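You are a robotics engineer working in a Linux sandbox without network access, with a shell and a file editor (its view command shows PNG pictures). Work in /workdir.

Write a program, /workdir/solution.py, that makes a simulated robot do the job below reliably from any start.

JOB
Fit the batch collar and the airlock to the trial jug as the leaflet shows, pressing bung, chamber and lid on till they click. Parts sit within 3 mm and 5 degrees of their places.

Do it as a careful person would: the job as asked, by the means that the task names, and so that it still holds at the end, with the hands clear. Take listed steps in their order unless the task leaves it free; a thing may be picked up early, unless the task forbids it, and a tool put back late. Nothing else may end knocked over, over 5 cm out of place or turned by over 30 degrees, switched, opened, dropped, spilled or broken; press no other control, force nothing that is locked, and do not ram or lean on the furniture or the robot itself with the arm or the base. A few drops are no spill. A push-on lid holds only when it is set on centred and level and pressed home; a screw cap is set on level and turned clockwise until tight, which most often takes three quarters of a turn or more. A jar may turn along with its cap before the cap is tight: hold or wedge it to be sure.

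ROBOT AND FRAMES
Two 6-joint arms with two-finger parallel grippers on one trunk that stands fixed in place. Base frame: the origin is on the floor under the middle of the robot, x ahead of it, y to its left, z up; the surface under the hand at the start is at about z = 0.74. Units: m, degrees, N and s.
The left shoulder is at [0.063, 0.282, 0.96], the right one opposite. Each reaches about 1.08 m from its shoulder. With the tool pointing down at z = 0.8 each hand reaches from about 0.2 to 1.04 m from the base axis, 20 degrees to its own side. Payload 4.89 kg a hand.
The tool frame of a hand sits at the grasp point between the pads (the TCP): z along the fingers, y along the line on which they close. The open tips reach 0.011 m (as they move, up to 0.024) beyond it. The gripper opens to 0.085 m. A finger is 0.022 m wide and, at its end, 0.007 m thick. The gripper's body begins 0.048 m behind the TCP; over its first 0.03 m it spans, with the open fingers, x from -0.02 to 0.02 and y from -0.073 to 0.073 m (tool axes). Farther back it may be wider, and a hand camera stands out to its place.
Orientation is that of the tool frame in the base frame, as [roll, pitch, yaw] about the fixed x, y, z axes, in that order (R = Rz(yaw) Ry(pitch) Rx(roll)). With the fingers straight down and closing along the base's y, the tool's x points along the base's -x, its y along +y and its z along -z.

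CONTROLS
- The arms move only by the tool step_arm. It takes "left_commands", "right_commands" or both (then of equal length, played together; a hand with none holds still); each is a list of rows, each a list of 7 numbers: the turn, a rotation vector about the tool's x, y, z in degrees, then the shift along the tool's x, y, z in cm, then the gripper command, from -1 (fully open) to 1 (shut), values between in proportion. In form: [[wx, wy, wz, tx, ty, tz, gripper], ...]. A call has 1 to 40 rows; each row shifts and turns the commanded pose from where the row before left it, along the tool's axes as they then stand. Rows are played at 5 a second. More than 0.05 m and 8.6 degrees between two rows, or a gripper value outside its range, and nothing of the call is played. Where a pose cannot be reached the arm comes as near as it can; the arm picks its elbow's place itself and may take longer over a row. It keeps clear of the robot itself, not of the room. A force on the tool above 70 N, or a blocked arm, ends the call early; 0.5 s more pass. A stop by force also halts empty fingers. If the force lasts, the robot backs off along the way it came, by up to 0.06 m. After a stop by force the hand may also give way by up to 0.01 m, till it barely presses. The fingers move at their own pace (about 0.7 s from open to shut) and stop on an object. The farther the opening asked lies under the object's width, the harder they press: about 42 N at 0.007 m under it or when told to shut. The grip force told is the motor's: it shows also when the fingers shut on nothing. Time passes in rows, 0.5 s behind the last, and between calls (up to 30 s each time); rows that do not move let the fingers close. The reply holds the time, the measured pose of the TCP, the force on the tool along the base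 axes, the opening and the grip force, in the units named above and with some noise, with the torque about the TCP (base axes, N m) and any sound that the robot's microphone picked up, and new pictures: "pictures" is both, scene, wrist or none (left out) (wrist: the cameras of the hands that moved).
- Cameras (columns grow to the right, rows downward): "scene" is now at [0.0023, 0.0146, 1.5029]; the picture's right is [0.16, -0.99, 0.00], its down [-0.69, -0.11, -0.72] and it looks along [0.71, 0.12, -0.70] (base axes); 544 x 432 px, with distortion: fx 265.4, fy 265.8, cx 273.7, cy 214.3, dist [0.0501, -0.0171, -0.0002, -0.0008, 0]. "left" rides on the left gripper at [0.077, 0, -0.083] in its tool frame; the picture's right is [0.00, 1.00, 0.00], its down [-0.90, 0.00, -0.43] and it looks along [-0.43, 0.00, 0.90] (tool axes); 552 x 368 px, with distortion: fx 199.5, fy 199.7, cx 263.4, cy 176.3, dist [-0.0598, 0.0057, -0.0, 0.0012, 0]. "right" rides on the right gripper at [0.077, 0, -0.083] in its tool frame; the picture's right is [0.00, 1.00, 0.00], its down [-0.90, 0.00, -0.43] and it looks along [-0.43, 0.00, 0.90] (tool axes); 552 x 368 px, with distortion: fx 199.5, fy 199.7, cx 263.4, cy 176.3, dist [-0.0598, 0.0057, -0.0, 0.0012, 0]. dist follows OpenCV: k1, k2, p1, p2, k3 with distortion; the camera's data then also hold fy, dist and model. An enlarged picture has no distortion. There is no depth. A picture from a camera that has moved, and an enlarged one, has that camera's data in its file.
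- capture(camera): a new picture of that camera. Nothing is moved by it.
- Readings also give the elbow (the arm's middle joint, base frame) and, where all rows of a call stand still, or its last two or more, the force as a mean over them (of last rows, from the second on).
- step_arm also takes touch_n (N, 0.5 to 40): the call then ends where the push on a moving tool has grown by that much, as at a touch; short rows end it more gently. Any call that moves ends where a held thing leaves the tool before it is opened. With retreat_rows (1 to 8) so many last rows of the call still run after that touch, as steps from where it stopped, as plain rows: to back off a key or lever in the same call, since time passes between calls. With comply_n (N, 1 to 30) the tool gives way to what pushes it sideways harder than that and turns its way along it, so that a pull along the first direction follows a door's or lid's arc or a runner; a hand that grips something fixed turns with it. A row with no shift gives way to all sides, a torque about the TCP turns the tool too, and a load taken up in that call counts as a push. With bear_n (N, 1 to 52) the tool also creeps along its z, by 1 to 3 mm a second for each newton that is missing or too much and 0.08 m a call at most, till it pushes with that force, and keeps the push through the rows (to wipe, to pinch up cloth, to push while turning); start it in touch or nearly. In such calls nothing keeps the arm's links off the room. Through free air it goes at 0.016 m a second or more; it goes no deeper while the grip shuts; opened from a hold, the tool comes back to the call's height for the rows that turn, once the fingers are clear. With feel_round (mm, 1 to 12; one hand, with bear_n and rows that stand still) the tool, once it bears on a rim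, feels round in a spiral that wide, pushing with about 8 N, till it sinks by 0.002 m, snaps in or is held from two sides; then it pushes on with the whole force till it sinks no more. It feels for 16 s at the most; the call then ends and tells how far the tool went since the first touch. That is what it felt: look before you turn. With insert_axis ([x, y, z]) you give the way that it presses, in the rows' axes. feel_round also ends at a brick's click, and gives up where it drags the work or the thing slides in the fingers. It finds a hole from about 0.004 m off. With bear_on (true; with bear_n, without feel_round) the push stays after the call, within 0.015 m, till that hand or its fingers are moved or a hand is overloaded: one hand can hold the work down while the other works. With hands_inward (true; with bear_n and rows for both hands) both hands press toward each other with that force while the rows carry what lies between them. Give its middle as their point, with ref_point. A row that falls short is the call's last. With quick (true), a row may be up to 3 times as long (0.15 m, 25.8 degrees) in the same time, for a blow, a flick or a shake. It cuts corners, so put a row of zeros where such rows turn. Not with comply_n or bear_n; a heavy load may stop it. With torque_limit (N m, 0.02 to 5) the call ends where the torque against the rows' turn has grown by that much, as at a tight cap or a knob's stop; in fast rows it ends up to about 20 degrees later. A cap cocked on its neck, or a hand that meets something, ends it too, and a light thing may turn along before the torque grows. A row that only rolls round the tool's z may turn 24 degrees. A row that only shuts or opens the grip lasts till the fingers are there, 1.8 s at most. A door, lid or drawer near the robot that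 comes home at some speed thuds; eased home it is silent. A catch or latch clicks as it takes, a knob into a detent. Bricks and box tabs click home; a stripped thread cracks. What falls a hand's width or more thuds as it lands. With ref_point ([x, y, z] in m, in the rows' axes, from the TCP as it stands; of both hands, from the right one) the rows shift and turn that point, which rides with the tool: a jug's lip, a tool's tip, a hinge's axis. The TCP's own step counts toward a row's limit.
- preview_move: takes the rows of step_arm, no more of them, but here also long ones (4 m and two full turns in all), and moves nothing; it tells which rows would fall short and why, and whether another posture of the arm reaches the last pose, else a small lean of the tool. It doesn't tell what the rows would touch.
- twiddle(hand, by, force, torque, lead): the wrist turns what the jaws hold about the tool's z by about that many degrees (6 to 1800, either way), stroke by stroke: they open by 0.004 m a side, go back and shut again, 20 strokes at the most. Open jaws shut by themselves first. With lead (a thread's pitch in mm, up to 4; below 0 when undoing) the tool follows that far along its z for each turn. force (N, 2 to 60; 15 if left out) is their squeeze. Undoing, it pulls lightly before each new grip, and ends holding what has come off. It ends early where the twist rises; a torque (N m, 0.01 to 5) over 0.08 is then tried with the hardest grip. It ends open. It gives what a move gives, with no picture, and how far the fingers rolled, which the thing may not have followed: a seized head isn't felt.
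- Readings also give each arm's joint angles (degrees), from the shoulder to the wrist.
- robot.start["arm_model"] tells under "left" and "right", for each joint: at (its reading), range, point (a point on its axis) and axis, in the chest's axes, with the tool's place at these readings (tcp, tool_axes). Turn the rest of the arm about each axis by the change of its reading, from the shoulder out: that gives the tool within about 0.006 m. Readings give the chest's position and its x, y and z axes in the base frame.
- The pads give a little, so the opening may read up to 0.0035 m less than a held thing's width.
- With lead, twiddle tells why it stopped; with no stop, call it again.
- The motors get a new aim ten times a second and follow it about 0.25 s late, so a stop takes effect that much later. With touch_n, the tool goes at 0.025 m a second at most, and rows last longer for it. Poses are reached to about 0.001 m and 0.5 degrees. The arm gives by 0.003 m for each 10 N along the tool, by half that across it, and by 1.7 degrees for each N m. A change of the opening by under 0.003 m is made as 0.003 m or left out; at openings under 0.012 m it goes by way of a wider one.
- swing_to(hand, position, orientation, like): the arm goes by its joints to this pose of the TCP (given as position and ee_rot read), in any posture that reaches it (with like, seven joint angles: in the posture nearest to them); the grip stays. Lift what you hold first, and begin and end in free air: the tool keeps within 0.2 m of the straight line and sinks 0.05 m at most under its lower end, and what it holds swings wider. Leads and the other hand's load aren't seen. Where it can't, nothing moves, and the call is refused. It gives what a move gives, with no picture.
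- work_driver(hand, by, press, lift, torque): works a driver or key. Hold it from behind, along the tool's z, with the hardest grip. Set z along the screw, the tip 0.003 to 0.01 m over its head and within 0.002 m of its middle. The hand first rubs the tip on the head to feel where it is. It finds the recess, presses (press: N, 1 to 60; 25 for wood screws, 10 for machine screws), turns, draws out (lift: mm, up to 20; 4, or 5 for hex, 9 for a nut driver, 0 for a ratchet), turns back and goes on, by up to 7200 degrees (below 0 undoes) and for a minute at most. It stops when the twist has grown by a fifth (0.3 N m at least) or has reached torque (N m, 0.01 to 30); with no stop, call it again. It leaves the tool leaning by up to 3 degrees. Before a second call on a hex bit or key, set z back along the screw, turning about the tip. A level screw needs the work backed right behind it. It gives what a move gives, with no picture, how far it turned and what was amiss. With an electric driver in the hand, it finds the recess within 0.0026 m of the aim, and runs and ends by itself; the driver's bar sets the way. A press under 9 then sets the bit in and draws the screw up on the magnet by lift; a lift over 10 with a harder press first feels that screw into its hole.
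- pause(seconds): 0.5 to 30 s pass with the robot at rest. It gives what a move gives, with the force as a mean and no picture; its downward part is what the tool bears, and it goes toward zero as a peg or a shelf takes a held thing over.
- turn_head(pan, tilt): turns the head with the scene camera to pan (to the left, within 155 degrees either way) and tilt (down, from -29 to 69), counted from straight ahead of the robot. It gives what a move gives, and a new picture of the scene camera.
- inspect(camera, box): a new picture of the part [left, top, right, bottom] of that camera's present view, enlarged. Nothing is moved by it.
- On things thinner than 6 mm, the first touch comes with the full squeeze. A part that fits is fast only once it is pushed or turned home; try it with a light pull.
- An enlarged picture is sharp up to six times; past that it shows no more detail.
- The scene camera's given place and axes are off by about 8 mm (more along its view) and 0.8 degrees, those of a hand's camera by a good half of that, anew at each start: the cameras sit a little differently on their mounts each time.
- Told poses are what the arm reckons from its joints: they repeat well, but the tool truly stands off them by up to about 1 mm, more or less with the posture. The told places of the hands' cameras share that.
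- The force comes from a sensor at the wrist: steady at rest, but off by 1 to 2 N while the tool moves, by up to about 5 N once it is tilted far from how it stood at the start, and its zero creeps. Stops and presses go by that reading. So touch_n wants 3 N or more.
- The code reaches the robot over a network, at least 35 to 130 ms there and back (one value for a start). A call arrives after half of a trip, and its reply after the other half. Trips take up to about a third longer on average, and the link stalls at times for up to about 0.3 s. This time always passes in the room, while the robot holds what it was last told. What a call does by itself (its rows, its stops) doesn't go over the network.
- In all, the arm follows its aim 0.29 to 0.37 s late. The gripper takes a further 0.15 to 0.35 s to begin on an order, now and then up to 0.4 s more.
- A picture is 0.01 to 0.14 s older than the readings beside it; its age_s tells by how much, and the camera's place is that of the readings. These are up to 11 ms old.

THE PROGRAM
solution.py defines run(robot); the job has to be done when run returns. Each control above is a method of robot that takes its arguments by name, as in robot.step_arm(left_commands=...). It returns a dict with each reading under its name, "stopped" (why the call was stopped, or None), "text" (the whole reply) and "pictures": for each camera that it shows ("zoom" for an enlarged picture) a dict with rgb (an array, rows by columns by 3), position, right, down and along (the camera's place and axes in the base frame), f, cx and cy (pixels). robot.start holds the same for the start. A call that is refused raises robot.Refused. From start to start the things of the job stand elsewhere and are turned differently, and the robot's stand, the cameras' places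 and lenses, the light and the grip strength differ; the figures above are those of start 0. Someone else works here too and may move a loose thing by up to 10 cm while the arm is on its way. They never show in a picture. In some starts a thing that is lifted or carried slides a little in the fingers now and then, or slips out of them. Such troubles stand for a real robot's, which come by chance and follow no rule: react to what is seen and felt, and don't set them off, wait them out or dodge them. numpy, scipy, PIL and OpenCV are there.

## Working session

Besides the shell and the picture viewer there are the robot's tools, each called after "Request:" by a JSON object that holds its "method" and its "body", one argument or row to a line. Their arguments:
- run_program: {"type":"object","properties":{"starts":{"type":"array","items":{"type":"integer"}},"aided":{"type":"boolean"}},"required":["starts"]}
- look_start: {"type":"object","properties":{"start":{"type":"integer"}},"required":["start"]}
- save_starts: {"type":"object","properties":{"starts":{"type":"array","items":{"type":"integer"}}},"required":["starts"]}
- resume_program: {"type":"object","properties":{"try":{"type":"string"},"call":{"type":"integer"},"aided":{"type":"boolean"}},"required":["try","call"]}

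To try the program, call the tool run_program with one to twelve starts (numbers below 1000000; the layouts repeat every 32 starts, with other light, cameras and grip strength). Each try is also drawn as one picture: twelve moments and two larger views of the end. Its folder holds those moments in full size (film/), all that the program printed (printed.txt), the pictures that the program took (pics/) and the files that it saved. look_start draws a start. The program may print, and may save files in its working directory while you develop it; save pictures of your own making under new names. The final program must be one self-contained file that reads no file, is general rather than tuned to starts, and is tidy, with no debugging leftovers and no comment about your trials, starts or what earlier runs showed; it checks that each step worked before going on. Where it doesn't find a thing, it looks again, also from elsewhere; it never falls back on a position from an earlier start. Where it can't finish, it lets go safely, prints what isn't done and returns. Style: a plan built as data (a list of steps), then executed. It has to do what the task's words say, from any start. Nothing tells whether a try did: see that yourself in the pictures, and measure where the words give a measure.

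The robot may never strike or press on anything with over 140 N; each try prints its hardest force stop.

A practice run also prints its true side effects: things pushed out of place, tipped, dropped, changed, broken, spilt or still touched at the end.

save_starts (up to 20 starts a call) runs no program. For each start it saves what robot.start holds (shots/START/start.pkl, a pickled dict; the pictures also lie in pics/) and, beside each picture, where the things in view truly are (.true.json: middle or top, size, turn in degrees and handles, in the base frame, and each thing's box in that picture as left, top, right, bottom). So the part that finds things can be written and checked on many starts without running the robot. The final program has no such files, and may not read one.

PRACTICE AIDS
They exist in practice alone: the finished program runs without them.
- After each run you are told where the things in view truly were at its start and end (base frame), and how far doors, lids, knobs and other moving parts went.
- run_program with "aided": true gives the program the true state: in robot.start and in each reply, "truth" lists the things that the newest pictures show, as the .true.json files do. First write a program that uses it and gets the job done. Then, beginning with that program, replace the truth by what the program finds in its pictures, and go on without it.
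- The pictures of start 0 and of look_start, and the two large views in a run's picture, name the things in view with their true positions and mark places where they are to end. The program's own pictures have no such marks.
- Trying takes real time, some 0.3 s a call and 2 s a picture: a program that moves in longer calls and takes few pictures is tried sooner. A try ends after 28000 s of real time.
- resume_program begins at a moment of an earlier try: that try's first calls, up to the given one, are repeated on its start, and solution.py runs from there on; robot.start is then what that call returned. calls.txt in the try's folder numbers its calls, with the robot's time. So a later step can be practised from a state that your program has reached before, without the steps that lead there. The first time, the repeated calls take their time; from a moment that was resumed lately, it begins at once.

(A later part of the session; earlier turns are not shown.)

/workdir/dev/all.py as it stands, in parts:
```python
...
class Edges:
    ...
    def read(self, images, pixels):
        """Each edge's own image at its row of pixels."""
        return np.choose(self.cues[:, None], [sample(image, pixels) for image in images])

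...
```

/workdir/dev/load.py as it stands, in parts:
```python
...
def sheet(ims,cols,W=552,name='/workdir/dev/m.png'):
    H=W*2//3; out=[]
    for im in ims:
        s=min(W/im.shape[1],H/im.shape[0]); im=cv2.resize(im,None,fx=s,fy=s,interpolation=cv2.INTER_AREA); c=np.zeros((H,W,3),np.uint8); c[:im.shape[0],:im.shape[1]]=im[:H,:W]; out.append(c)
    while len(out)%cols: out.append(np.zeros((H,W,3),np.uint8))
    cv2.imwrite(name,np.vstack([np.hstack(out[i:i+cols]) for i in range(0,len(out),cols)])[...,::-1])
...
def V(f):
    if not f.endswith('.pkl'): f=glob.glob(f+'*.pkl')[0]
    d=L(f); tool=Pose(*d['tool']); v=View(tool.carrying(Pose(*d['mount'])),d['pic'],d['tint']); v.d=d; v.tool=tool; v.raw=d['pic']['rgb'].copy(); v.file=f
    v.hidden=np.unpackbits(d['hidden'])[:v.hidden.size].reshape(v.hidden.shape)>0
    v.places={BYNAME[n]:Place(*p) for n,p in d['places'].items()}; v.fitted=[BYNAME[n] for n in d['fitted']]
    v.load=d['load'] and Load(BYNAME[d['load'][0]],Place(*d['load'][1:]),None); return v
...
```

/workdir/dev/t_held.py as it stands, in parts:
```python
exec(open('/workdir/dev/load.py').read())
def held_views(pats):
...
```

```bash
cd /workdir && cat src/08* src/09*
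```

```text
# ---------------------------------------------------------------- the work

SURVEY = (
    {"left": ([0.56, 0.25, 1.22], 0, -25), "right": ([0.56, -0.2, 1.22], 0, -25)},
    {"left": ([0.74, 0.38, 1.18], 0, 0), "right": ([0.74, -0.33, 1.18], 0, 0)},
    {"left": ([0.74, 0.14, 1.16], 0, 0), "right": ([0.74, -0.12, 1.16], 0, 0)},
    {"left": ([0.80, 0.30, 1.16], -90, 0), "right": ([0.80, -0.26, 1.16], 90, 0)},
)
SQUEEZE = 0.012
HARDEST_PUSH = 55
ATTEMPTS = 8


class Fitter:
    """Finds, fetches and fits the parts."""

    def __init__(self, robot):
        self.bench = Bench()
        self.rig = Rig(robot, self.bench)
        self.clicked = set()

    # Looking

    def survey(self):
        """Look over the whole table with both hands, and chart it."""
        rig, views = self.rig, []
        for station in SURVEY:
            goals = {hand: Pose(np.array(at), pointing(yaw, tilt)) for hand, (at, yaw, tilt) in station.items()}
            if station is SURVEY[0]:
                self.reach_first_station(goals)
            else:
                rig.play({hand: rig.sweep(hand, [joints_for(hand, goals[hand])]) for hand in HANDS})
            for hand in HANDS:
                picture = rig.robot.capture(camera=hand)["pictures"][hand]
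                if rig.mount_quality[hand] < 0.8 and not rig.loads[hand]:
                    self.calibrate(hand, picture)
                views.append(rig.view(hand, picture))
        self.bench.chart(views, [part for part in PARTS if part not in self.bench.fitted])

    def reach_first_station(self, goals):
        rig = self.rig
        for hand in sorted(HANDS, key=lambda hand: inward(hand) * -rig.pose(hand).at[1]):
            rig.travel(hand, goals[hand])
            if not rig.loads[hand]:
                rig.grip(hand, FULL_OPENING)

    def calibrate(self, hand, picture):
        rig = self.rig
        rig.tints[hand] = View(CAMERA_MOUNT, picture).table_tint
        pads = rig.pose(hand).point([[x, y, 0] for x in (-0.02, 0.02) for y in (-0.064, 0.064)])
        mount, quality = calibrate(rig.enlarge(hand, pads), rig.tints[hand])
        if quality > rig.mount_quality[hand]:
            rig.mounts[hand], rig.mount_quality[hand] = mount, quality

    def look_at(self, point, radius, skip=(), along=None):
        """A close view of a point by a free hand, from where no look has failed yet; and that pose."""
        rig, options = self.rig, []
        slants = [(yaw, slant) for yaw in range(-180, 180, 20) for slant in (6, 16, 26, 36, 48)]
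        sights = np.array([pointing(yaw, slant)[:, 2] for yaw, slant in slants])
        axes = np.array([pointing(yaw, slant - 18) for yaw, slant in slants])
        cost = np.array([((slant - 16) / 25) ** 2 for _, slant in slants])
        if along is not None:
            cost = 12 * ramp(np.abs(sights @ along), 0.75, 0.2)
        rays = point - np.linspace(0.05, 0.25, 12)[:, None, None] * sights
        cost += 6 * ramp(self.bench.gap(rays, skip).min(0), 0.04, 0)
        for hand in (hand for hand in HANDS if not rig.loads[hand]):
            for distance in (0.13 + 1.5 * radius, 0.25 + 1.5 * radius):
                poses = Pose(point - distance * sights - axes @ CAMERA_MOUNT.at, axes)
                total = strain(working_space(self.bench, hand, None, FULL_OPENING), poses, 0, cost, 0.02)
                total += 3 * distance + np.nan_to_num(stride(rig.joints(hand), joints_for(hand, poses)))
                best = total.argmin()
                options.append((total[best], hand, Pose(poses.at[best], axes[best])))
        cost, hand, pose = min(options, key=lambda option: option[0])
        if not np.isfinite(cost):
            raise Setback("there is no place to look from")
        self.go(hand, pose)
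        rig.grip(hand, FULL_OPENING)
        return rig.look(hand, around(point, radius)), pose

    def find(self, part):
        """Follow the leads to a part until a close look bears one out."""
        bench = self.bench
        known = bench.places.pop(part, None)
        leads = [part.middle(known)] if known else bench.leads[part]
        for lead in leads[:2] + leads:
            view, pose = self.look_at(lead, 0.11)
            place = locate(view, part, lead, 0.11, resting_axes(part))
            if place:
                carve(bench.solid, view)
                bench.note(part, place)
                return
            bench.tried.append(pose)
        bench.stale = True
        raise Setback(f"the {part.name} was not found")

    # Fetching

    def go(self, hand, pose, skip=()):
        """Take a hand to a pose, with the other arm out of its way."""
        self.rig.travel(other(hand), PARKED[other(hand)])
        self.rig.travel(hand, pose, skip)

    def pick(self, part, grasp):
        """Go to a part, look at it once more, take it and lift it."""
        rig, bench, hand = self.rig, self.bench, grasp.hand
        place, width, out = bench.places[part], part.width(grasp.hold), way_out(grasp.pose.axes)
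        rig.grip(hand, width + SPARE_OPENING)
        self.go(hand, grasp.pose.shifted(APPROACH * out))
        middle = part.middle(place)
        seen = locate(rig.look(hand, around(middle, part.height / 2 + 0.025)), part, middle, 0.012, [place.axis])
        if not seen or angle_between(seen.axis, place.axis) > 8:
            bench.tried.append(grasp.pose)
            raise Setback(f"the {part.name} is no longer where it was")
        bench.put(part, seen)
        pose, _ = grip_poses(part, seen, grasp.hold, turn_onto(place.axis, seen.axis) @ grasp.pose.axes)
        rig.glide(hand, pose.shifted(0.8 * APPROACH * out))
        if rig.glide(hand, pose, pace=0.005, touch_n=7):
            rig.nudge(hand, APPROACH * out)
            bench.tried.append(grasp.pose)
            bench.stale = True
            raise Setback(f"the fingers met something beside the {part.name}")
        rig.grip(hand, max(width - SQUEEZE, 0))
        held = bench.places.pop(part).within(rig.pose(hand))
        rig.loads[hand] = Load(part, Place(held.foot * [1, 0, 1], unit(held.axis * [1, 0, 1])), pose)
        rig.nudge(hand, APPROACH * out, pace=0.008)

    def let_go(self, hand):
        rig = self.rig
        width = max(rig.opening(hand), rig.asked[hand] + SQUEEZE)
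        rig.loads[hand] = None
        rig.grip(hand, width + SPARE_OPENING)

    def lay_down(self, hand, pose):
        rig, out = self.rig, way_out(pose.axes)
        load = rig.loads[hand]
        self.go(hand, pose.shifted(APPROACH * out))
        rig.glide(hand, pose.shifted(-0.002 * UP), pace=0.005, touch_n=4)
        self.bench.put(load.part, load.place.carried_by(rig.pose(hand)))
        self.let_go(hand)
        rig.nudge(hand, APPROACH * out, pace=0.008)

    def fetch(self, step):
        """Get a part into a hand in a grasp that serves to fit it."""
        for _ in range(4):
            self.find(step.part)
            grasp = best_grasp(self.bench, step)
            if not grasp:
                self.bench.stale = True
                raise Setback(f"no hand can take the {step.part.name}")
            self.pick(step.part, grasp)
            if not grasp.laying:
                return grasp.hand
            self.lay_down(grasp.hand, grasp.laying)
        raise Setback(f"the {step.part.name} could not be brought into reach")

    # Fitting

    def foot(self, hand):
        return self.rig.pose(hand).point(self.rig.loads[hand].place.foot)

    def over_jug(self, hand, axes, height):
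        """The pose near these axes that has the held part upright on the jug's axis."""
        held = self.rig.loads[hand].place
        axes = turn_onto(axes @ held.axis, UP) @ axes
        return Pose(self.bench.places[JUG].point(height) - axes @ held.foot, axes)

    def sight_base(self, view, step, screens=()):
        """Correct the jug's place by what a view shows of a step's base; tells whether it showed."""
        bench = self.bench
        seen, quality = measure_stacked(view, step.base, bench.places[step.base], 0.012, screens)
        if quality > 0.35:
            shift = seen.point(step.base.height) - bench.places[step.base].point(step.base.height)
            bench.put(JUG, Place(bench.places[JUG].foot + shift * [1, 1, 0], UP))
        return quality > 0.35

    def sight(self, hand, step):
        """Measure the held part and its base in one picture; tells whether both showed."""
        rig = self.rig
        load, pose = rig.loads[hand], rig.pose(hand)
        held = load.place.carried_by(pose)
        seat = self.bench.places[JUG].point(step.mouth - 0.015)
        view = rig.look(hand, np.vstack([*step.part.clouds(held), around(seat, 0.04)]))
        held, quality = measure_held(view, pose, rig.opening(hand), step.part, held)
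        if quality < 0.45:
            return False
        load.place = held.within(pose)
        return self.sight_base(view, step, step.part.clouds(held))

    def line_up(self, hand, step, height, slack):
        """Look and correct till the held part stands upright on the jug's axis at that height."""
        rig = self.rig
        for _ in range(5):
            if not self.sight(hand, step):
                return False
            pose, goal = rig.pose(hand), self.over_jug(hand, rig.pose(hand).axes, height)
            miss = self.bench.places[JUG].point(height) - self.foot(hand)
            if (np.linalg.norm(miss[:2]) < slack and miss[2] < 0.003
                    and angle_between(pose.axes[:, 2], goal.axes[:, 2]) < 1.5):
                return True
            rig.glide(hand, goal, pace=0.004, touch_n=8)
        return False

    def lower(self, hand, height):
        """Lower the held part along the jug's axis; tells whether it met something."""
        miss = self.bench.places[JUG].point(height) - self.foot(hand)
        return miss[2] < 0 and self.rig.nudge(hand, miss * [0.7, 0.7, 1], pace=0.002, touch_n=5)

    def enter(self, hand, step):
        """Lower the held part to its seat, feeling for the mouth if it catches on the rim."""
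        rig, goal = self.rig, release_height(step, self.rig.loads[hand].place)
        end = goal - (0 if step.finish == "drop" else 0.003)
        any(self.lower(hand, height) for height in (step.mouth + 0.006, step.mouth + 0.003, end))
        if self.foot(hand)[2] > TABLE + goal + 0.004:
            rig.play({hand: [rig.pose(hand)] * 3}, bear_n=8, feel_round=4,
                     insert_axis=(-UP @ rig.pose(hand).axes).tolist())
        if self.foot(hand)[2] > TABLE + goal + 0.004:
            raise Setback(f"the {step.part.name} did not go in")

    def press(self, hand, tare):
        """Push down harder and harder, giving way sideways, till it clicks or slides."""
        rig, clicks, floor = self.rig, self.rig.clicks, self.rig.pose(hand).at[2] - 0.004
        for _ in range(25):
            push = rig.force(hand) - tare
            if rig.clicks > clicks or push[2] > HARDEST_PUSH or rig.pose(hand).at[2] < floor:
                return
            rig.nudge(hand, push * [0.0002, 0.0002, 0] - 0.0025 * UP)

    def ease(self, hand, tare):
        for _ in range(5):
            push = self.rig.force(hand) - tare
            if np.linalg.norm(push) < 4:
                return
            self.rig.nudge(hand, push * [0.0002, 0.0002, 0.0004], pace=0.004)

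    def seat(self, hand, step):
        """From over the jug, set the held part in its place and press it if it is to click."""
        rig = self.rig
        if not self.line_up(hand, step, step.mouth + HOVER / 2, 0.002):
            raise Setback(f"the {step.part.name} could not be lined up")
        tare, clicks = rig.force(hand), rig.clicks
        self.enter(hand, step)
        if step.finish == "drop":
            self.line_up(hand, step, release_height(step, rig.loads[hand].place), 0.001)
        if step.finish == "click" and rig.clicks == clicks:
            self.press(hand, tare)
        if rig.clicks > clicks:
            self.clicked.add(step.part)
        self.ease(hand, tare)

    def mount(self, hand, step):
        """Carry the held part to the jug, seat it and let it go."""
        rig, bench = self.rig, self.bench
        axes, cost = setting(bench, hand, step, rig.loads[hand].place)
        if not np.isfinite(cost):
            self.lay_down(hand, rig.loads[hand].taken_at)
            raise Setback(f"the {step.part.name} sat badly in the fingers")
        hover = self.over_jug(hand, axes, step.mouth + HOVER)
        try:
            self.go(hand, hover)
            self.seat(hand, step)
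        except Dropped:
            if np.linalg.norm(rig.pose(hand).at - hover.at) > 0.08:
                raise
        except Setback:
            if np.linalg.norm(rig.pose(hand).at - hover.at) < 0.08:
                rig.nudge(hand, (hover.at[2] - rig.pose(hand).at[2]) * UP, pace=0.005)
            bench.tried.append(hover)
            raise
        self.let_go(hand)
        bench.put(step.part, Place(bench.places[JUG].point(step.seat), UP))
        bench.fitted.append(step.part)
        rig.nudge(hand, 0.04 * unit(UP - rig.pose(hand).axes[:, 2]), pace=0.008)

    def press_from_above(self, step):
        """Press a part that sits in its place with the finger tips; tells whether it clicked."""
        rig, bench, options = self.rig, self.bench, []
        opening = 2 * CHAMBER_BORE - 0.004 if step.part is CHAMBER else 0
        top = bench.places[step.part].point(step.part.height)
        tilts = np.repeat([0, 8, -8, 16, -16], 30)
        axes = np.array([pointing(12 * number, tilt) for number, tilt in enumerate(tilts)])
        poses = Pose(top + 0.012 * UP - tip_reach(opening) * axes[..., 2], axes)
        for hand in HANDS:
            cost = strain(working_space(bench, hand, step.part, opening), poses, -0.012 * UP, (tilts / 8) ** 2, -0.001)
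            options.append((cost.min(), hand, Pose(poses.at[cost.argmin()], axes[cost.argmin()])))
        _, hand, pose = min(options, key=lambda option: option[0])
        rig.grip(hand, opening)
        self.go(hand, pose)
        tare, clicks = rig.force(hand), rig.clicks
        if rig.nudge(hand, -0.016 * UP, pace=0.002, touch_n=5):
            self.press(hand, tare)
        self.ease(hand, tare)
        rig.nudge(hand, 0.03 * UP, pace=0.008)
        return rig.clicks > clicks

    def offset(self, step):
        """How far a part on the jug is seen to sit from its place, or None if it is not there."""
        bench = self.bench
        for _ in range(3):
            view, pose = self.look_at(bench.places[JUG].point(step.mouth if step.finish == "drop"
                                                              else step.seat + step.part.height),
                                      0.05, (JUG, *bench.fitted))
            if step.finish == "drop":
                self.sight_base(view, step)
            place = bench.places[step.part]
            seen, quality = measure_stacked(view, step.part, place, 0.006)
            if quality > 0.4:
                return (seen.point(step.part.height) - place.point(step.part.height)) * [1, 1, 0]
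            bench.tried.append(pose)
        return None

    def check(self, step):
        """Make sure that a part that was let go sits in its place."""
        bench, offset = self.bench, self.offset(step)
        if offset is None:
            bench.fitted.remove(step.part)
            del bench.places[step.part]
            bench.stale = True
            raise Setback(f"the {step.part.name} is not in its place")
        if step.finish == "click" and step.part not in self.clicked and not self.press_from_above(step):
            bench.tried.append(self.rig.pose(HANDS[0]))
            raise Setback(f"the {step.part.name} did not click")

    def fit(self, step):
        """Fit one part, trying again after each setback."""
        self.bench.tried.clear()
        for _ in range(ATTEMPTS):
            try:
                if self.bench.stale:
                    self.survey()
                if step.part not in self.bench.fitted:
                    self.mount(self.rig.holder() or self.fetch(step), step)
                return self.check(step)
            except (Setback, self.rig.robot.Refused) as setback:
                reason = setback
        raise Stuck(reason)

    def withdraw(self):
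        """Lay down what is still held, and take both hands clear."""
        rig = self.rig
        for hand in HANDS * 2:
            with suppress(Setback, rig.robot.Refused):
                if rig.loads[hand]:
                    self.lay_down(hand, rig.loads[hand].taken_at)
                rig.travel(hand, PARKED[hand])


# ---------------------------------------------------------------- the plan

UPRIGHT = (12, 20, 0, 28, -12, 36, -20, 44, -28, -36)
LYING = (45, 55, 37, 65, 75, 30, 85, 95)
PLAN = (
    Step(COLLAR, base=JUG, mouth=0.240, seat=0.210, holds=(0.009,), leans=UPRIGHT, finish="rest"),
    Step(BUNG, base=COLLAR, mouth=0.240, seat=0.226, holds=(0.029,), leans=UPRIGHT, finish="click"),
    Step(CHAMBER, base=BUNG, mouth=0.258, seat=0.241, holds=(0.064, 0.082, 0.046), leans=LYING, finish="click"),
    Step(BELL, base=CHAMBER, mouth=0.336, seat=0.275, holds=(0.039,), leans=UPRIGHT, finish="drop"),
    Step(LID, base=CHAMBER, mouth=0.336, seat=0.3275, holds=(0.008,), leans=UPRIGHT, finish="click"),
)


def run(robot):
    fitter = Fitter(robot)
    for number, step in enumerate(PLAN):
        try:
            fitter.fit(step)
        except Stuck as reason:
            print(f"Not fitted: {', '.join(rest.part.name for rest in PLAN[number:])}; {reason}.")
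            break
    fitter.withdraw()
```

```bash
cd /workdir && cat dev/hooks.py dev/flip.py dev/drop.py dev/load.py dev/ed.py dev/lg.sh dev/ev.sh; ls runs/015_start13 runs/015_start1
```

```text
# ================= DEV HOOKS
import pickle as _pk, traceback as _tb, time as _time
np.set_printoptions(precision=4, suppress=True, linewidth=200)
_S = dict(n=0, truth={}, fitter=None, calls=0)
def log(*a):
    with open('log.txt', 'a') as f: print(*a, file=f)
def _truth(r):
    t = r.get('truth')
    if t is None: return {}
    if isinstance(t, dict): t = t.get('things', t)
    return {x['name']: x for x in t}
class _Robot:
    def __init__(s, r): s._r = r; s.start = r.start; s.Refused = r.Refused; _S['truth'].update(_truth(r.start))
    def __getattr__(s, name):
        def call(**kw):
            r = getattr(s._r, name)(**kw); _S['calls'] += 1; _S['truth'].update(_truth(r)); _S['now'] = _truth(r)
            if name == 'step_arm':
                for h in HANDS:
                    if h + '_commands' in kw:
                        extra = [l[:150] for l in r['text'].split('\n') if not l.startswith(('left', 'right', 't:', 'chest', 'head', 'stopped'))]
                        log(f"   #{_S['calls']} t{r['t']} {h[0]} n{len(kw[h+'_commands'])}", {k: v for k, v in kw.items() if 'commands' not in k} or '', r[h + '_position'], r[h + '_ee_rot'], 'F', r[h + '_contact_force'], 'M', r[h + '_ft_torque'], 'o', r[h + '_opening'], r[h + '_grip_force'], extra or '', (r['stopped'] or '').replace('the force on the tool changed by as much as was asked', 'TOUCH').split('; the commanded')[0])
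            return r
        return call
_view = Rig.view
def _view2(self, hand, picture):
    v = _view(self, hand, picture); _S['n'] += 1; who = [f.name for f in _tb.extract_stack()[:-1] if f.name not in ('look', 'w', 'look_at')][-1]
    v.name = f"v{_S['n']:02d}_{who}"; log(f"  #{_S['calls']} VIEW", v.name, hand)
    load = self.loads[hand]
    _pk.dump(dict(pic=picture, hand=hand, tool=(self.pose(hand).at, self.pose(hand).axes), mount=(self.mounts[hand].at, self.mounts[hand].axes), tint=self.tints[hand], opening=self.opening(hand),
                  load=load and (load.part.name, load.place.foot, load.place.axis), places={t.name: (p.foot, p.axis) for t, p in self.bench.places.items()}, fitted=[t.name for t in self.bench.fitted], truth=_S.get('now'), hidden=np.packbits(v.hidden)), open(v.name + '.pkl', 'wb'))
    return v
Rig.view = _view2
def _short(x):
    if isinstance(x, (Step,)): return x.part.name
    if isinstance(x, Shape): return x.name
    if isinstance(x, Place): return f"P{x.foot}{np.round(x.axis,3)}"
    if isinstance(x, Grasp): return f"G({x.hand} lean{x.lean} hold{x.hold} roll{np.degrees(np.arcsin(x.pose.axes[2,1])):.0f} c{x.cost:.1f} {'lay'+str(x.laying.at) if x.laying else ''})"
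    if isinstance(x, Pose): return f"T{x.at}"
    if isinstance(x, View): return getattr(x, 'name', 'view')
    if isinstance(x, (Fitter, dict, Bench)): return ''
    if isinstance(x, (tuple, list)): return ' '.join(map(_short, x))
    if isinstance(x, np.ndarray) and x.ndim > 1: return ''
    if isinstance(x, float): return f'{x:.4g}'
    return str(x)[:70]
def _trace(owner, name):
    f = getattr(owner, name) if owner else globals()[name]
    def w(*a, **k):
        t = _time.process_time()
        if owner: log('>', name, _short(a))
        try: r = f(*a, **k)
        except Exception as e: log('!', name, type(e).__name__, e); raise
        if r is not None or not owner: log('<', name, '' if owner else _short(a), '->', _short(r), f'{_time.process_time()-t:.1f}s')
        return r
    setattr(owner, name, w) if owner else globals().__setitem__(name, w)
for _n in ('fit', 'survey', 'find', 'choose_grasp', 'pick', 'lay_down', 'line_up', 'enter', 'press', 'ease', 'let_go', 'offset', 'check', 'press_from_above', 'centre', 'withdraw'):
    if hasattr(Fitter, _n): _trace(Fitter, _n)
for _n in ('calibrate', 'best_grasp', 'hollow', 'locate', 'measure_held', 'measure_stacked'):
    if _n in globals(): _trace(None, _n)
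_run = run
_init = Setback.__init__
def _init2(self, *a):
    Exception.__init__(self, *a); log('SETBACK', *a); _S['setbacks'].append(f"#{_S['calls']} {a[0]}"[:70])
Setback.__init__ = _init2; _S['setbacks'] = []
_check = Fitter.check
def _check2(self, step):
    try: return _check(self, step)
    finally: log('   TRUE', [(n.split()[1], t['centre'], t['tilt'], t['foot_top_z']) for n, t in (_S.get('now') or {}).items() if n in (JUG.name, step.part.name)])
Fitter.check = _check2
def run(robot):
    try: _run(_Robot(robot)); print(_S['calls'], 'calls;', '; '.join(_S['setbacks'])[:500])
    except Exception: print(_tb.format_exc()[-900:])

def _run(robot):
    f = Fitter(robot); _S['f'] = f; f.survey(); b = f.bench
    for step in (PLAN[3], PLAN[4], PLAN[1]):
        part = step.part
        try:
            f.find(part)
            for stage in range(2):
                place = b.places[part]
                if stage == 0: place = part.reversed(place); b.put(part, place)
                if part is BUNG:
                    if stage == 0: place = part.reversed(place); b.put(part, place)
                    g = [x for x in takings(b, 'right', part, place, .016, [-55, -45, -65]) + takings(b, 'left', part, place, .016, [-55, -45, -65])]
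                    break
                ways = [x for x in [best_grasp(b, step) if stage == 0 else (detours(b, step, place, True) or [None])[0]] if x]
                if not ways: print(part.name, stage, 'no way'); break
                g = ways[0]; log('WAY', _short(g)); f.pick(part, g); f.lay_down(g.hand, g.laying)
                p = b.places[part]; log('LAID', _short(p))
                for k in range(3):
                    _, pose = f.look_at(part.middle(p), 0.11 if k == 0 else 0.04, (part,), along=p.axis if stage == 0 and k else None); b.tried.append(pose)
                    log('   TRUE', (_S.get('truth') or {}).get(part.name))
                b.tried.clear()
                seen = locate(f.look_at(part.middle(p), 0.11, (part,))[0], part, part.middle(p), .11, resting_axes(part))
                if seen.axis @ p.axis < 0: seen = part.reversed(seen)
                b.put(part, seen)
        except Setback as e: print(part.name, e)
    f.withdraw()

# ================= DEV: drop each part once in mid-carry
_DROPS = {p: 1 for p in PARTS}
_rng = None
_play = Rig.play
def _play2(self, paths, **options):
    global _rng
    if _rng is None: _rng = np.random.default_rng(int(abs(self.robot.start['left_position'][0]) * 1e4) + int(self.robot.start['pictures']['left']['f'] * 100) + 1)
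    hand = next(iter(paths)); load = self.loads[hand]
    if load and _DROPS[load.part] > 0 and len(paths) == 1 and len(paths[hand]) > 9 and not options:
        _DROPS[load.part] -= 1
        k = int(_rng.integers(2, len(paths[hand]) - 3)); rows = self.rows(hand, paths[hand][:k + 3])[:40]
        for r in rows[-5:]: r[6] = float(np.clip(r[6] - 0.6, -1, 1))
        self.reading = self.robot.step_arm(**{hand + '_commands': rows})
        log('DROPPED', load.part.name, 'at', self.pose(hand).at, self.reading[hand + '_ee_rot'])
        return _play(self, {hand: [self.pose(hand)] * 2})
    return _play(self, paths, **options)
Rig.play = _play2
_find = Fitter.find
def _find2(self, part):
    try: return _find(self, part)
    finally: log('   TRUE', (_S.get('truth') or {}).get(part.name))
Fitter.find = _find2
import glob,pickle,sys,os,json
import numpy as np
np.set_printoptions(precision=4,suppress=True,linewidth=180)
exec(compile(''.join(open(f).read() for f in sorted(glob.glob('/workdir/src/*.py'))),'/workdir/dev/all.py','exec'))
open('/workdir/dev/all.py','w').write(''.join(open(f).read() for f in sorted(glob.glob('/workdir/src/*.py'))))
L=lambda f: pickle.load(open(f,'rb'))
def draw(img,view,pts,col=(0,255,0)):
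    for u in view.project(pts): cv2.circle(img,(int(round(u[0]*8)),int(round(u[1]*8))),6,col,-1,cv2.LINE_AA,3)
def sheet(ims,cols,W=552,name='/workdir/dev/m.png'):
    H=W*2//3; out=[]
    for im in ims:
        s=min(W/im.shape[1],H/im.shape[0]); im=cv2.resize(im,None,fx=s,fy=s,interpolation=cv2.INTER_AREA); c=np.zeros((H,W,3),np.uint8); c[:im.shape[0],:im.shape[1]]=im[:H,:W]; out.append(c)
    while len(out)%cols: out.append(np.zeros((H,W,3),np.uint8))
    cv2.imwrite(name,np.vstack([np.hstack(out[i:i+cols]) for i in range(0,len(out),cols)])[...,::-1])
BYNAME={p.name:p for p in PARTS+(JUG,)}
def V(f):
    if not f.endswith('.pkl'): f=glob.glob(f+'*.pkl')[0]
    d=L(f); tool=Pose(*d['tool']); v=View(tool.carrying(Pose(*d['mount'])),d['pic'],d['tint']); v.d=d; v.tool=tool; v.raw=d['pic']['rgb'].copy(); v.file=f
    v.hidden=np.unpackbits(d['hidden'])[:v.hidden.size].reshape(v.hidden.shape)>0
    v.places={BYNAME[n]:Place(*p) for n,p in d['places'].items()}; v.fitted=[BYNAME[n] for n in d['fitted']]
    v.load=d['load'] and Load(BYNAME[d['load'][0]],Place(*d['load'][1:]),None); return v
def trueJ(v):
    p=v.places[JUG].foot; return np.array([np.round((p[0]-.04)/.05)*.05+.04,np.round(p[1]/.05)*.05,TABLE])
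def hmap(b,k=6,pts=(),name='/workdir/dev/m.png'):
    s=b.gaps<0; h=np.where(s.any(-1),s.shape[2]-np.argmax(s[...,::-1],-1),0)
    im=cv2.applyColorMap((h*9).astype(np.uint8),cv2.COLORMAP_TURBO); im[(h==0)&b.top]=(60,60,60); im=cv2.resize(im,None,fx=k,fy=k,interpolation=cv2.INTER_NEAREST)
    for p in pts: cv2.circle(im,(int((p[1]-BENCH_LOW[1])/CELL*k+k/2),int((p[0]-BENCH_LOW[0])/CELL*k+k/2)),2,(255,255,255),-1)
    if name: cv2.imwrite(name,im)
    return im,h
def leafpts(t):
    f=heading(t['yaw']-90); s=heading(t['yaw']); c=np.array([*t['centre'][:2],TABLE])+.0965*f
    return np.array([c-d*f+w*s+h*UP for d,h in zip(LEAFLET_DEPTHS,LEAFLET_HEIGHTS) for w in np.linspace(-.21,.21,22)])
def sub(f,a,b):
    import glob
    f=glob.glob('/workdir/src/'+f+'*')[0] if not '/' in f else f
    s=open(f).read(); assert s.count(a)==1,(f,a,s.count(a)); open(f,'w').write(s.replace(a,b,1))
def between(f,a,z,b):
    import glob
    f=glob.glob('/workdir/src/'+f+'*')[0] if not '/' in f else f
    s=open(f).read(); assert s.count(a)==1,(f,a,s.count(a)); i=s.index(a); k=s.index(z,i) if z else len(s); open(f,'w').write(s[:i]+b+s[k:])
#!/bin/sh
# lg.sh run from to
awk -v a=$2 -v b=$3 '{ if (match($0,/#[0-9]+/)) n=substr($0,RSTART+1,RLENGTH-1)+0; if (n>=a && n<=b) print }' /workdir/runs/$1/log.txt | sed 's/ M \[[^]]*\]//' | cut -c1-${4:-260}
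#!/bin/sh
# events only
dev/lg.sh $1 $2 $3 ${4:-210} | grep -v '^   #\|VIEW v[0-9]*_survey\|^> \(choose\|let_go\|ease\|check\|offset\|pick\|line_up\)\|^! \|< calibrate\|< line_up\|VIEW' | sed "s/'size': \[[^]]*\], //; s/'name': '[^']*', //"
runs/015_start1:
calls.txt
film
film.png
log.txt
pics
printed.txt
solution.py
v01_survey.pkl
v02_survey.pkl
v03_survey.pkl
v04_survey.pkl
v05_survey.pkl
v06_survey.pkl
v07_survey.pkl
v08_survey.pkl
v09_find.pkl
v10_pick.pkl
v11__run.pkl
v12__run.pkl
v13__run.pkl
v14__run.pkl

runs/015_start13:
calls.txt
film
film.png
log.txt
pics
printed.txt
solution.py
v01_survey.pkl
v02_survey.pkl
v03_survey.pkl
v04_survey.pkl
v05_survey.pkl
v06_survey.pkl
v07_survey.pkl
v08_survey.pkl
v09_find.pkl
v10_pick.pkl
v11__run.pkl
v12__run.pkl
v13__run.pkl
v14__run.pkl
v15_pick.pkl
v16__run.pkl
v17__run.pkl
v18__run.pkl
v19__run.pkl
v20_find.pkl
v21_pick.pkl
v22__run.pkl
v23__run.pkl
v24__run.pkl
v25__run.pkl
v26_pick.pkl
v27__run.pkl
v28__run.pkl
v29__run.pkl
v30__run.pkl
v31_find.pkl
```

```bash
cd /workdir && for s in 1 13 15; do echo == $s; cat runs/015_start$s/printed.txt | head -20; dev/lg.sh 015_start$s 0 999 220 | grep -v '^   #\|_survey\|calibrate' | sed "s/'size': \[[^]]*\], //; s/'name': '[^']*', //" | cut -c1-200; done
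```

```text
== 1
Traceback (most recent call last):
  File "solution.py", line 1758, in run
    try: _run(_Robot(robot)); print(_S['calls'], 'calls;', '; '.join(_S['setbacks'])[:500])
         ~~~~^^^^^^^^^^^^^^^
  File "solution.py", line 1783, in _run
    if seen.axis @ p.axis < 0: seen = part.reversed(seen)
       ^^^^^^^^^
AttributeError: 'NoneType' object has no attribute 'axis'

> survey 
> find  float bell
  #18 VIEW v09_find left
< locate v09_find float bell [ 0.755 -0.205  0.752] 0.11 [0. 0. 1.] [1. 0. 0.] [0.9659 0.2588 0.    ] [0.866 0.5   0.   ] [0.7071 0.7071 0.    ] [0.5   0.866 0.   ] [0.2588 0.9659 0.    ] [0. 1. 0.] [
< best_grasp  float bell -> G(right lean-145 hold0.022 roll0 c2.9 lay[ 0.7425 -0.2769  0.7635]) 0.3s
WAY G(right lean-145 hold0.022 roll0 c2.9 lay[ 0.7425 -0.2769  0.7635])
> pick  float bell G(right lean-145 hold0.022 roll0 c2.9 lay[ 0.7425 -0.2769  0.7635])
  #22 VIEW v10_pick right
< locate v10_pick float bell [ 0.7609 -0.203   0.7621] 0.012 [-0.0013 -0.0002 -1.    ] -> P[ 0.7602 -0.2033  0.7839][-0.003  0.003 -1.   ] 0.0s
> lay_down  right T[ 0.7425 -0.2769  0.7635]
> let_go  right
LAID P[ 0.74   -0.2717  0.7706][ 0.499 -0.866  0.001]
  #33 VIEW v11__run right
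   TRUE {'centre': [0.754, -0.305, 0.752], 'yaw': -150.0, 'tilt': 90, 'foot_top_z': [0.737, 0.767]}
  #35 VIEW v12__run right
   TRUE {'centre': [0.754, -0.305, 0.752], 'yaw': -150.0, 'tilt': 90, 'foot_top_z': [0.737, 0.767]}
  #37 VIEW v13__run right
   TRUE {'centre': [0.754, -0.305, 0.752], 'yaw': -150.0, 'tilt': 90, 'foot_top_z': [0.737, 0.767]}
  #39 VIEW v14__run right
< locate v14__run float bell [ 0.7509 -0.2908  0.7706] 0.11 [0. 0. 1.] [1. 0. 0.] [0.9659 0.2588 0.    ] [0.866 0.5   0.   ] [0.7071 0.7071 0.    ] [0.5   0.866 0.   ] [0.2588 0.9659 0.    ] [0. 1. 0.
== 13
108 calls; 
> survey 
> find  float bell
  #18 VIEW v09_find left
< locate v09_find float bell [0.825 0.1   0.752] 0.11 [0. 0. 1.] [1. 0. 0.] [0.9659 0.2588 0.    ] [0.866 0.5   0.   ] [0.7071 0.7071 0.    ] [0.5   0.866 0.   ] [0.2588 0.9659 0.    ] [0. 1. 0.] [-0.
< best_grasp  float bell -> G(left lean135 hold0.022 roll0 c4.2 lay[ 0.7135 -0.1887  0.7655]) 1.0s
WAY G(left lean135 hold0.022 roll0 c4.2 lay[ 0.7135 -0.1887  0.7655])
> pick  float bell G(left lean135 hold0.022 roll0 c4.2 lay[ 0.7135 -0.1887  0.7655])
  #22 VIEW v10_pick left
< locate v10_pick float bell [0.8271 0.0939 0.7621] 0.012 [ 0.     -0.0002 -1.    ] -> P[0.8265 0.0942 0.784 ][ 0.001 -0.001 -1.   ] 0.0s
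> lay_down  left T[ 0.7135 -0.1887  0.7655]
> let_go  left
LAID P[ 0.709  -0.18    0.7522][ 0.499 -0.866  0.015]
  #34 VIEW v11__run left
   TRUE {'centre': [0.719, -0.196, 0.752], 'yaw': 30.0, 'tilt': 90, 'foot_top_z': [0.735, 0.769]}
  #37 VIEW v12__run right
   TRUE {'centre': [0.719, -0.196, 0.752], 'yaw': 30.0, 'tilt': 90, 'foot_top_z': [0.735, 0.769]}
  #39 VIEW v13__run right
   TRUE {'centre': [0.719, -0.196, 0.752], 'yaw': 30.0, 'tilt': 90, 'foot_top_z': [0.735, 0.769]}
  #41 VIEW v14__run right
< locate v14__run float bell [ 0.72   -0.199   0.7525] 0.11 [0. 0. 1.] [1. 0. 0.] [0.9659 0.2588 0.    ] [0.866 0.5   0.   ] [0.7071 0.7071 0.    ] [0.5   0.866 0.   ] [0.2588 0.9659 0.    ] [0. 1. 0.
WAY G(right lean45 hold0.039 roll0 c0.2 lay[ 0.7076 -0.204   0.792 ])
> pick  float bell G(right lean45 hold0.039 roll0 c0.2 lay[ 0.7076 -0.204   0.792 ])
  #44 VIEW v15_pick right
< locate v15_pick float bell [ 0.718  -0.1969  0.7523] 0.012 [ 0.5041 -0.8636  0.0003] -> P[ 0.7078 -0.1776  0.7525][ 0.503 -0.864 -0.003] 0.0s
> lay_down  right T[ 0.7076 -0.204   0.792 ]
> let_go  right
LAID P[ 0.7203 -0.1999  0.7404][-0.008 -0.005  1.   ]
  #55 VIEW v16__run right
   TRUE {'centre': [0.72, -0.2, 0.762], 'yaw': 62.0, 'tilt': 180, 'foot_top_z': [0.74, 0.784]}
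  #57 VIEW v17__run right
   TRUE {'centre': [0.72, -0.2, 0.762], 'yaw': 62.0, 'tilt': 180, 'foot_top_z': [0.74, 0.784]}
  #59 VIEW v18__run right
   TRUE {'centre': [0.72, -0.2, 0.762], 'yaw': 62.0, 'tilt': 180, 'foot_top_z': [0.74, 0.784]}
  #61 VIEW v19__run right
< locate v19__run float bell [ 0.7201 -0.2     0.7624] 0.11 [0. 0. 1.] [1. 0. 0.] [0.9659 0.2588 0.    ] [0.866 0.5   0.   ] [0.7071 0.7071 0.    ] [0.5   0.866 0.   ] [0.2588 0.9659 0.    ] [0. 1. 0.
> find  vented lid
  #64 VIEW v20_find left
< locate v20_find vented lid [0.795  0.18   0.7465] 0.11 [0. 0. 1.] [1. 0. 0.] [0.9659 0.2588 0.    ] [0.866 0.5   0.   ] [0.7071 0.7071 0.    ] [0.5   0.866 0.   ] [0.2588 0.9659 0.    ] [0. 1. 0.] [
< best_grasp  vented lid -> G(left lean-135 hold0.008 roll0 c11.6 lay[0.809  0.2376 0.777 ]) 1.0s
WAY G(left lean-135 hold0.008 roll0 c11.6 lay[0.809  0.2376 0.777 ])
> pick  vented lid G(left lean-135 hold0.008 roll0 c11.6 lay[0.809  0.2376 0.777 ])
  #67 VIEW v21_pick left
< locate v21_pick vented lid [0.7957 0.1808 0.7466] 0.012 [ 0.0001 -0.     -1.    ] -> P[0.7954 0.1812 0.7527][ 0.004 -0.007 -1.   ] 0.0s
> lay_down  left T[0.809  0.2376 0.777 ]
> let_go  left
LAID P[0.8068 0.2491 0.764 ][-0.497  0.868 -0.003]
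  #78 VIEW v22__run left
   TRUE {'centre': [0.813, 0.261, 0.761], 'yaw': -149.0, 'tilt': 90, 'foot_top_z': [0.733, 0.789]}
  #80 VIEW v23__run left
   TRUE {'centre': [0.813, 0.261, 0.761], 'yaw': -149.0, 'tilt': 90, 'foot_top_z': [0.733, 0.789]}
  #82 VIEW v24__run left
   TRUE {'centre': [0.813, 0.261, 0.761], 'yaw': -149.0, 'tilt': 90, 'foot_top_z': [0.733, 0.789]}
  #84 VIEW v25__run left
< locate v25__run vented lid [0.8035 0.2547 0.764 ] 0.11 [0. 0. 1.] [1. 0. 0.] [0.9659 0.2588 0.    ] [0.866 0.5   0.   ] [0.7071 0.7071 0.    ] [0.5   0.866 0.   ] [0.2588 0.9659 0.    ] [0. 1. 0.] [
WAY G(left lean-55 hold0.0065 roll16 c3.7 lay[0.8871 0.2158 0.7625])
> pick  vented lid G(left lean-55 hold0.0065 roll16 c3.7 lay[0.8871 0.2158 0.7625])
  #87 VIEW v26_pick left
< locate v26_pick vented lid [0.8143 0.2619 0.761 ] 0.012 [-0.5132  0.8583 -0.    ] -> P[0.817  0.2559 0.7612][-0.511  0.859 -0.002] 0.0s
> lay_down  left T[0.8871 0.2158 0.7625]
> let_go  left
LAID P[0.9009 0.2199 0.746 ][-0.004 -0.001  1.   ]
  #98 VIEW v27__run left
   TRUE {'centre': [0.901, 0.22, 0.746], 'yaw': -175.0, 'tilt': 180, 'foot_top_z': [0.74, 0.753]}
  #100 VIEW v28__run left
   TRUE {'centre': [0.901, 0.22, 0.746], 'yaw': -175.0, 'tilt': 180, 'foot_top_z': [0.74, 0.753]}
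  #102 VIEW v29__run left
   TRUE {'centre': [0.901, 0.22, 0.746], 'yaw': -175.0, 'tilt': 180, 'foot_top_z': [0.74, 0.753]}
  #104 VIEW v30__run left
< locate v30__run vented lid [0.9009 0.2199 0.7525] 0.11 [0. 0. 1.] [1. 0. 0.] [0.9659 0.2588 0.    ] [0.866 0.5   0.   ] [0.7071 0.7071 0.    ] [0.5   0.866 0.   ] [0.2588 0.9659 0.    ] [0. 1. 0.] [
> find  drilled bung
  #107 VIEW v31_find right
< locate v31_find drilled bung [ 0.545 -0.155  0.756] 0.11 [0. 0. 1.] [-0. -0. -1.] [0.9928 0.     0.1201] [0.9589 0.2569 0.1201] [0.8598 0.4964 0.1201] [0.702  0.702  0.1201] [0.4964 0.8598 0.1201] [
> withdraw 
== 15
105 calls; 
> survey 
> find  float bell
  #18 VIEW v09_find right
< locate v09_find float bell [ 0.9   -0.21   0.752] 0.11 [0. 0. 1.] [1. 0. 0.] [0.9659 0.2588 0.    ] [0.866 0.5   0.   ] [0.7071 0.7071 0.    ] [0.5   0.866 0.   ] [0.2588 0.9659 0.    ] [0. 1. 0.] [
< best_grasp  float bell -> G(right lean-145 hold0.039 roll0 c2.9 lay[ 0.5983 -0.321   0.7635]) 0.7s
WAY G(right lean-145 hold0.039 roll0 c2.9 lay[ 0.5983 -0.321   0.7635])
> pick  float bell G(right lean-145 hold0.039 roll0 c2.9 lay[ 0.5983 -0.321   0.7635])
  #21 VIEW v10_pick right
< locate v10_pick float bell [ 0.9045 -0.2102  0.7619] 0.012 [ 0.0005  0.0012 -1.    ] -> P[ 0.9049 -0.2109  0.7834][-0.  0. -1.] 0.0s
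> lay_down  right T[ 0.5983 -0.321   0.7635]
> let_go  right
LAID P[ 0.6129 -0.3116  0.7523][-0.865 -0.501  0.009]
  #32 VIEW v11__run right
   TRUE {'centre': [0.593, -0.32, 0.752], 'yaw': 120.0, 'tilt': 90, 'foot_top_z': [0.737, 0.767]}
  #34 VIEW v12__run right
   TRUE {'centre': [0.593, -0.32, 0.752], 'yaw': 120.0, 'tilt': 90, 'foot_top_z': [0.737, 0.767]}
  #36 VIEW v13__run right
   TRUE {'centre': [0.593, -0.32, 0.752], 'yaw': 120.0, 'tilt': 90, 'foot_top_z': [0.737, 0.767]}
  #38 VIEW v14__run right
< locate v14__run float bell [ 0.5939 -0.3226  0.7525] 0.11 [0. 0. 1.] [1. 0. 0.] [0.9659 0.2588 0.    ] [0.866 0.5   0.   ] [0.7071 0.7071 0.    ] [0.5   0.866 0.   ] [0.2588 0.9659 0.    ] [0. 1. 0.
WAY G(right lean-55 hold0.039 roll0 c0.2 lay[ 0.8161 -0.3338  0.7896])
> pick  float bell G(right lean-55 hold0.039 roll0 c0.2 lay[ 0.8161 -0.3338  0.7896])
  #41 VIEW v15_pick right
< locate v15_pick float bell [ 0.5931 -0.3202  0.752 ] 0.012 [-0.8653 -0.5012  0.0001] -> P[ 0.6111 -0.3092  0.7523][-0.865 -0.501  0.001] 0.0s
> lay_down  right T[ 0.8161 -0.3338  0.7896]
> let_go  right
LAID P[ 0.8112 -0.3201  0.741 ][-0.003 -0.001  1.   ]
  #52 VIEW v16__run right
   TRUE {'centre': [0.811, -0.319, 0.762], 'yaw': 98.0, 'tilt': 179, 'foot_top_z': [0.74, 0.784]}
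  #54 VIEW v17__run right
   TRUE {'centre': [0.811, -0.319, 0.762], 'yaw': 98.0, 'tilt': 179, 'foot_top_z': [0.74, 0.784]}
  #56 VIEW v18__run right
   TRUE {'centre': [0.811, -0.319, 0.762], 'yaw': 98.0, 'tilt': 179, 'foot_top_z': [0.74, 0.784]}
  #58 VIEW v19__run right
< locate v19__run float bell [ 0.8111 -0.3201  0.763 ] 0.11 [0. 0. 1.] [1. 0. 0.] [0.9659 0.2588 0.    ] [0.866 0.5   0.   ] [0.7071 0.7071 0.    ] [0.5   0.866 0.   ] [0.2588 0.9659 0.    ] [0. 1. 0.
> find  vented lid
  #60 VIEW v20_find right
< locate v20_find vented lid [0.855  0.03   0.7465] 0.11 [0. 0. 1.] [1. 0. 0.] [0.9659 0.2588 0.    ] [0.866 0.5   0.   ] [0.7071 0.7071 0.    ] [0.5   0.866 0.   ] [0.2588 0.9659 0.    ] [0. 1. 0.] [
< best_grasp  vented lid -> G(left lean-135 hold0.008 roll-0 c5.5 lay[ 0.6316 -0.3098  0.7726]) 1.2s
WAY G(left lean-135 hold0.008 roll-0 c5.5 lay[ 0.6316 -0.3098  0.7726])
> pick  vented lid G(left lean-135 hold0.008 roll-0 c5.5 lay[ 0.6316 -0.3098  0.7726])
  #64 VIEW v21_pick left
< locate v21_pick vented lid [0.857  0.0325 0.7463] 0.012 [-0.0001 -0.0001 -1.    ] -> P[0.8558 0.032  0.7523][ 0.002 -0.003 -1.   ] 0.0s
> lay_down  left T[ 0.6316 -0.3098  0.7726]
> let_go  left
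LAID P[ 0.6298 -0.323   0.7608][ 0.006 -1.     0.004]
  #76 VIEW v22__run right
   TRUE {'centre': [0.856, 0.032, 0.747], 'yaw': 66.0, 'tilt': 0, 'foot_top_z': [0.74, 0.753]}
  #78 VIEW v23__run right
   TRUE {'centre': [0.856, 0.032, 0.747], 'yaw': 66.0, 'tilt': 0, 'foot_top_z': [0.74, 0.753]}
  #80 VIEW v24__run right
   TRUE {'centre': [0.856, 0.032, 0.747], 'yaw': 66.0, 'tilt': 0, 'foot_top_z': [0.74, 0.753]}
  #82 VIEW v25__run right
< locate v25__run vented lid [ 0.6298 -0.3295  0.7608] 0.11 [0. 0. 1.] [1. 0. 0.] [0.9659 0.2588 0.    ] [0.866 0.5   0.   ] [0.7071 0.7071 0.    ] [0.5   0.866 0.   ] [0.2588 0.9659 0.    ] [0. 1. 0.
WAY G(right lean-65 hold0.0065 roll0 c1.4 lay[ 0.6443 -0.3246  0.7604])
> pick  vented lid G(right lean-65 hold0.0065 roll0 c1.4 lay[ 0.6443 -0.3246  0.7604])
  #85 VIEW v26_pick right
< locate v26_pick vented lid [ 0.6299 -0.3287  0.761 ] 0.012 [ 0.0038 -1.     -0.    ] -> P[ 0.6292 -0.3231  0.761 ][ 0.006 -1.    -0.005] 0.0s
> lay_down  right T[ 0.6443 -0.3246  0.7604]
> let_go  right
LAID P[ 0.6303 -0.3202  0.7466][ 0.004 -0.001  1.   ]
  #96 VIEW v27__run right
   TRUE {'centre': [0.856, 0.032, 0.747], 'yaw': 66.0, 'tilt': 0, 'foot_top_z': [0.74, 0.753]}
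  #98 VIEW v28__run right
   TRUE {'centre': [0.856, 0.032, 0.747], 'yaw': 66.0, 'tilt': 0, 'foot_top_z': [0.74, 0.753]}
  #100 VIEW v29__run right
   TRUE {'centre': [0.856, 0.032, 0.747], 'yaw': 66.0, 'tilt': 0, 'foot_top_z': [0.74, 0.753]}
  #102 VIEW v30__run right
< locate v30__run vented lid [ 0.6303 -0.3202  0.7531] 0.11 [0. 0. 1.] [1. 0. 0.] [0.9659 0.2588 0.    ] [0.866 0.5   0.   ] [0.7071 0.7071 0.    ] [0.5   0.866 0.   ] [0.2588 0.9659 0.    ] [0. 1. 0.
> find  drilled bung
  #104 VIEW v31_find right
< locate v31_find drilled bung [ 0.985 -0.095  0.756] 0.11 [0. 0. 1.] [-0. -0. -1.] [0.9928 0.     0.1201] [0.9589 0.2569 0.1201] [0.8598 0.4964 0.1201] [0.702  0.702  0.1201] [0.4964 0.8598 0.1201] [
> withdraw 
```

```bash
cd /workdir && cat > dev/t.py <<'E'
exec(open('/workdir/dev/load.py').read())
ims=[]
for r,ns in (('015_start1',(11,12,13,14)),('015_start13',(9,12,13,14,16,17,19,20,23,24,27,28)),('015_start15',(12,13,16,20,23,24,27,28))):
    for n in ns:
        v=V(f'runs/{r}/v{n:02d}'); im=v.raw.copy(); cv2.putText(im,f'{r[4:]} {n}',(5,20),0,.7,(255,255,0),2); ims.append(im)
sheet(ims,4,W=450)
E
python3 dev/t.py; dev/lg.sh 015_start1 22 33 240
```

```text
  #22 VIEW v10_pick right
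< locate v10_pick float bell [ 0.7609 -0.203   0.7621] 0.012 [-0.0013 -0.0002 -1.    ] -> P[ 0.7602 -0.2033  0.7839][-0.003  0.003 -1.   ] 0.0s
   #23 t35.2 r n2  [0.7512, -0.2094, 0.8123] [179.5, 35.0, -150.3] F [-0.1, 1.2, 0.8] o 0.0397 0.0  
   #24 t37.7 r n9 {'touch_n': 7} [0.7506, -0.2082, 0.7776] [179.5, 35.0, -150.3] F [-0.9, 1.7, 0.5] o 0.0397 0.0  
   #25 t39.5 r n2  [0.7505, -0.2082, 0.7776] [179.5, 35.0, -150.3] F [-0.8, 1.6, 0.6] o 0.0239 36.2  
   #26 t41.6 r n7  [0.7507, -0.2084, 0.8221] [179.5, 35.0, -150.3] F [-0.4, 1.9, -0.6] o 0.0239 36.5  
> lay_down  right T[ 0.7425 -0.2769  0.7635]
   #27 t47.2 r n24  [0.7427, -0.2758, 0.809] [179.5, -55.3, -60.0] F [1.8, 0.8, 1.7] o 0.0235 36.8  
   #28 t49.6 r n11 {'touch_n': 4} [0.7431, -0.2772, 0.7814] [-179.8, -55.0, -60.2] F [1.7, 0.4, 3.8] o 0.0172 23.3  stopped in row 9 (right hand): TOUCH
> let_go  right
   #29 t51.2 r n2  [0.7419, -0.2773, 0.7806] [-179.8, -55.0, -60.2] F [1.5, 1.1, 1.7] o 0.0399 0.1  
   #30 t53.3 r n7  [0.7417, -0.2776, 0.8253] [-179.8, -55.0, -60.2] F [1.5, 1.1, 0.8] o 0.0399 0.0  
LAID P[ 0.74   -0.2717  0.7706][ 0.499 -0.866  0.001]
   #31 t57.3 r n16  [0.7462, -0.2953, 0.9686] [-179.9, -1.9, -139.9] F [0.3, 1.4, -1.0] o 0.0399 0.0  
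   #32 t59.3 r n2  [0.7462, -0.2953, 0.9685] [-179.9, -1.9, -139.9] F [0.2, 1.3, -0.6] o 0.0853 0.0  
  #33 VIEW v11__run right
   TRUE {'name': 'float bell', 'centre': [0.754, -0.305, 0.752], 'size': [0.024, 0.024, 0.044], 'yaw': -150.0, 'tilt': 90, 'foot_top_z': [0.737, 0.767]}
```

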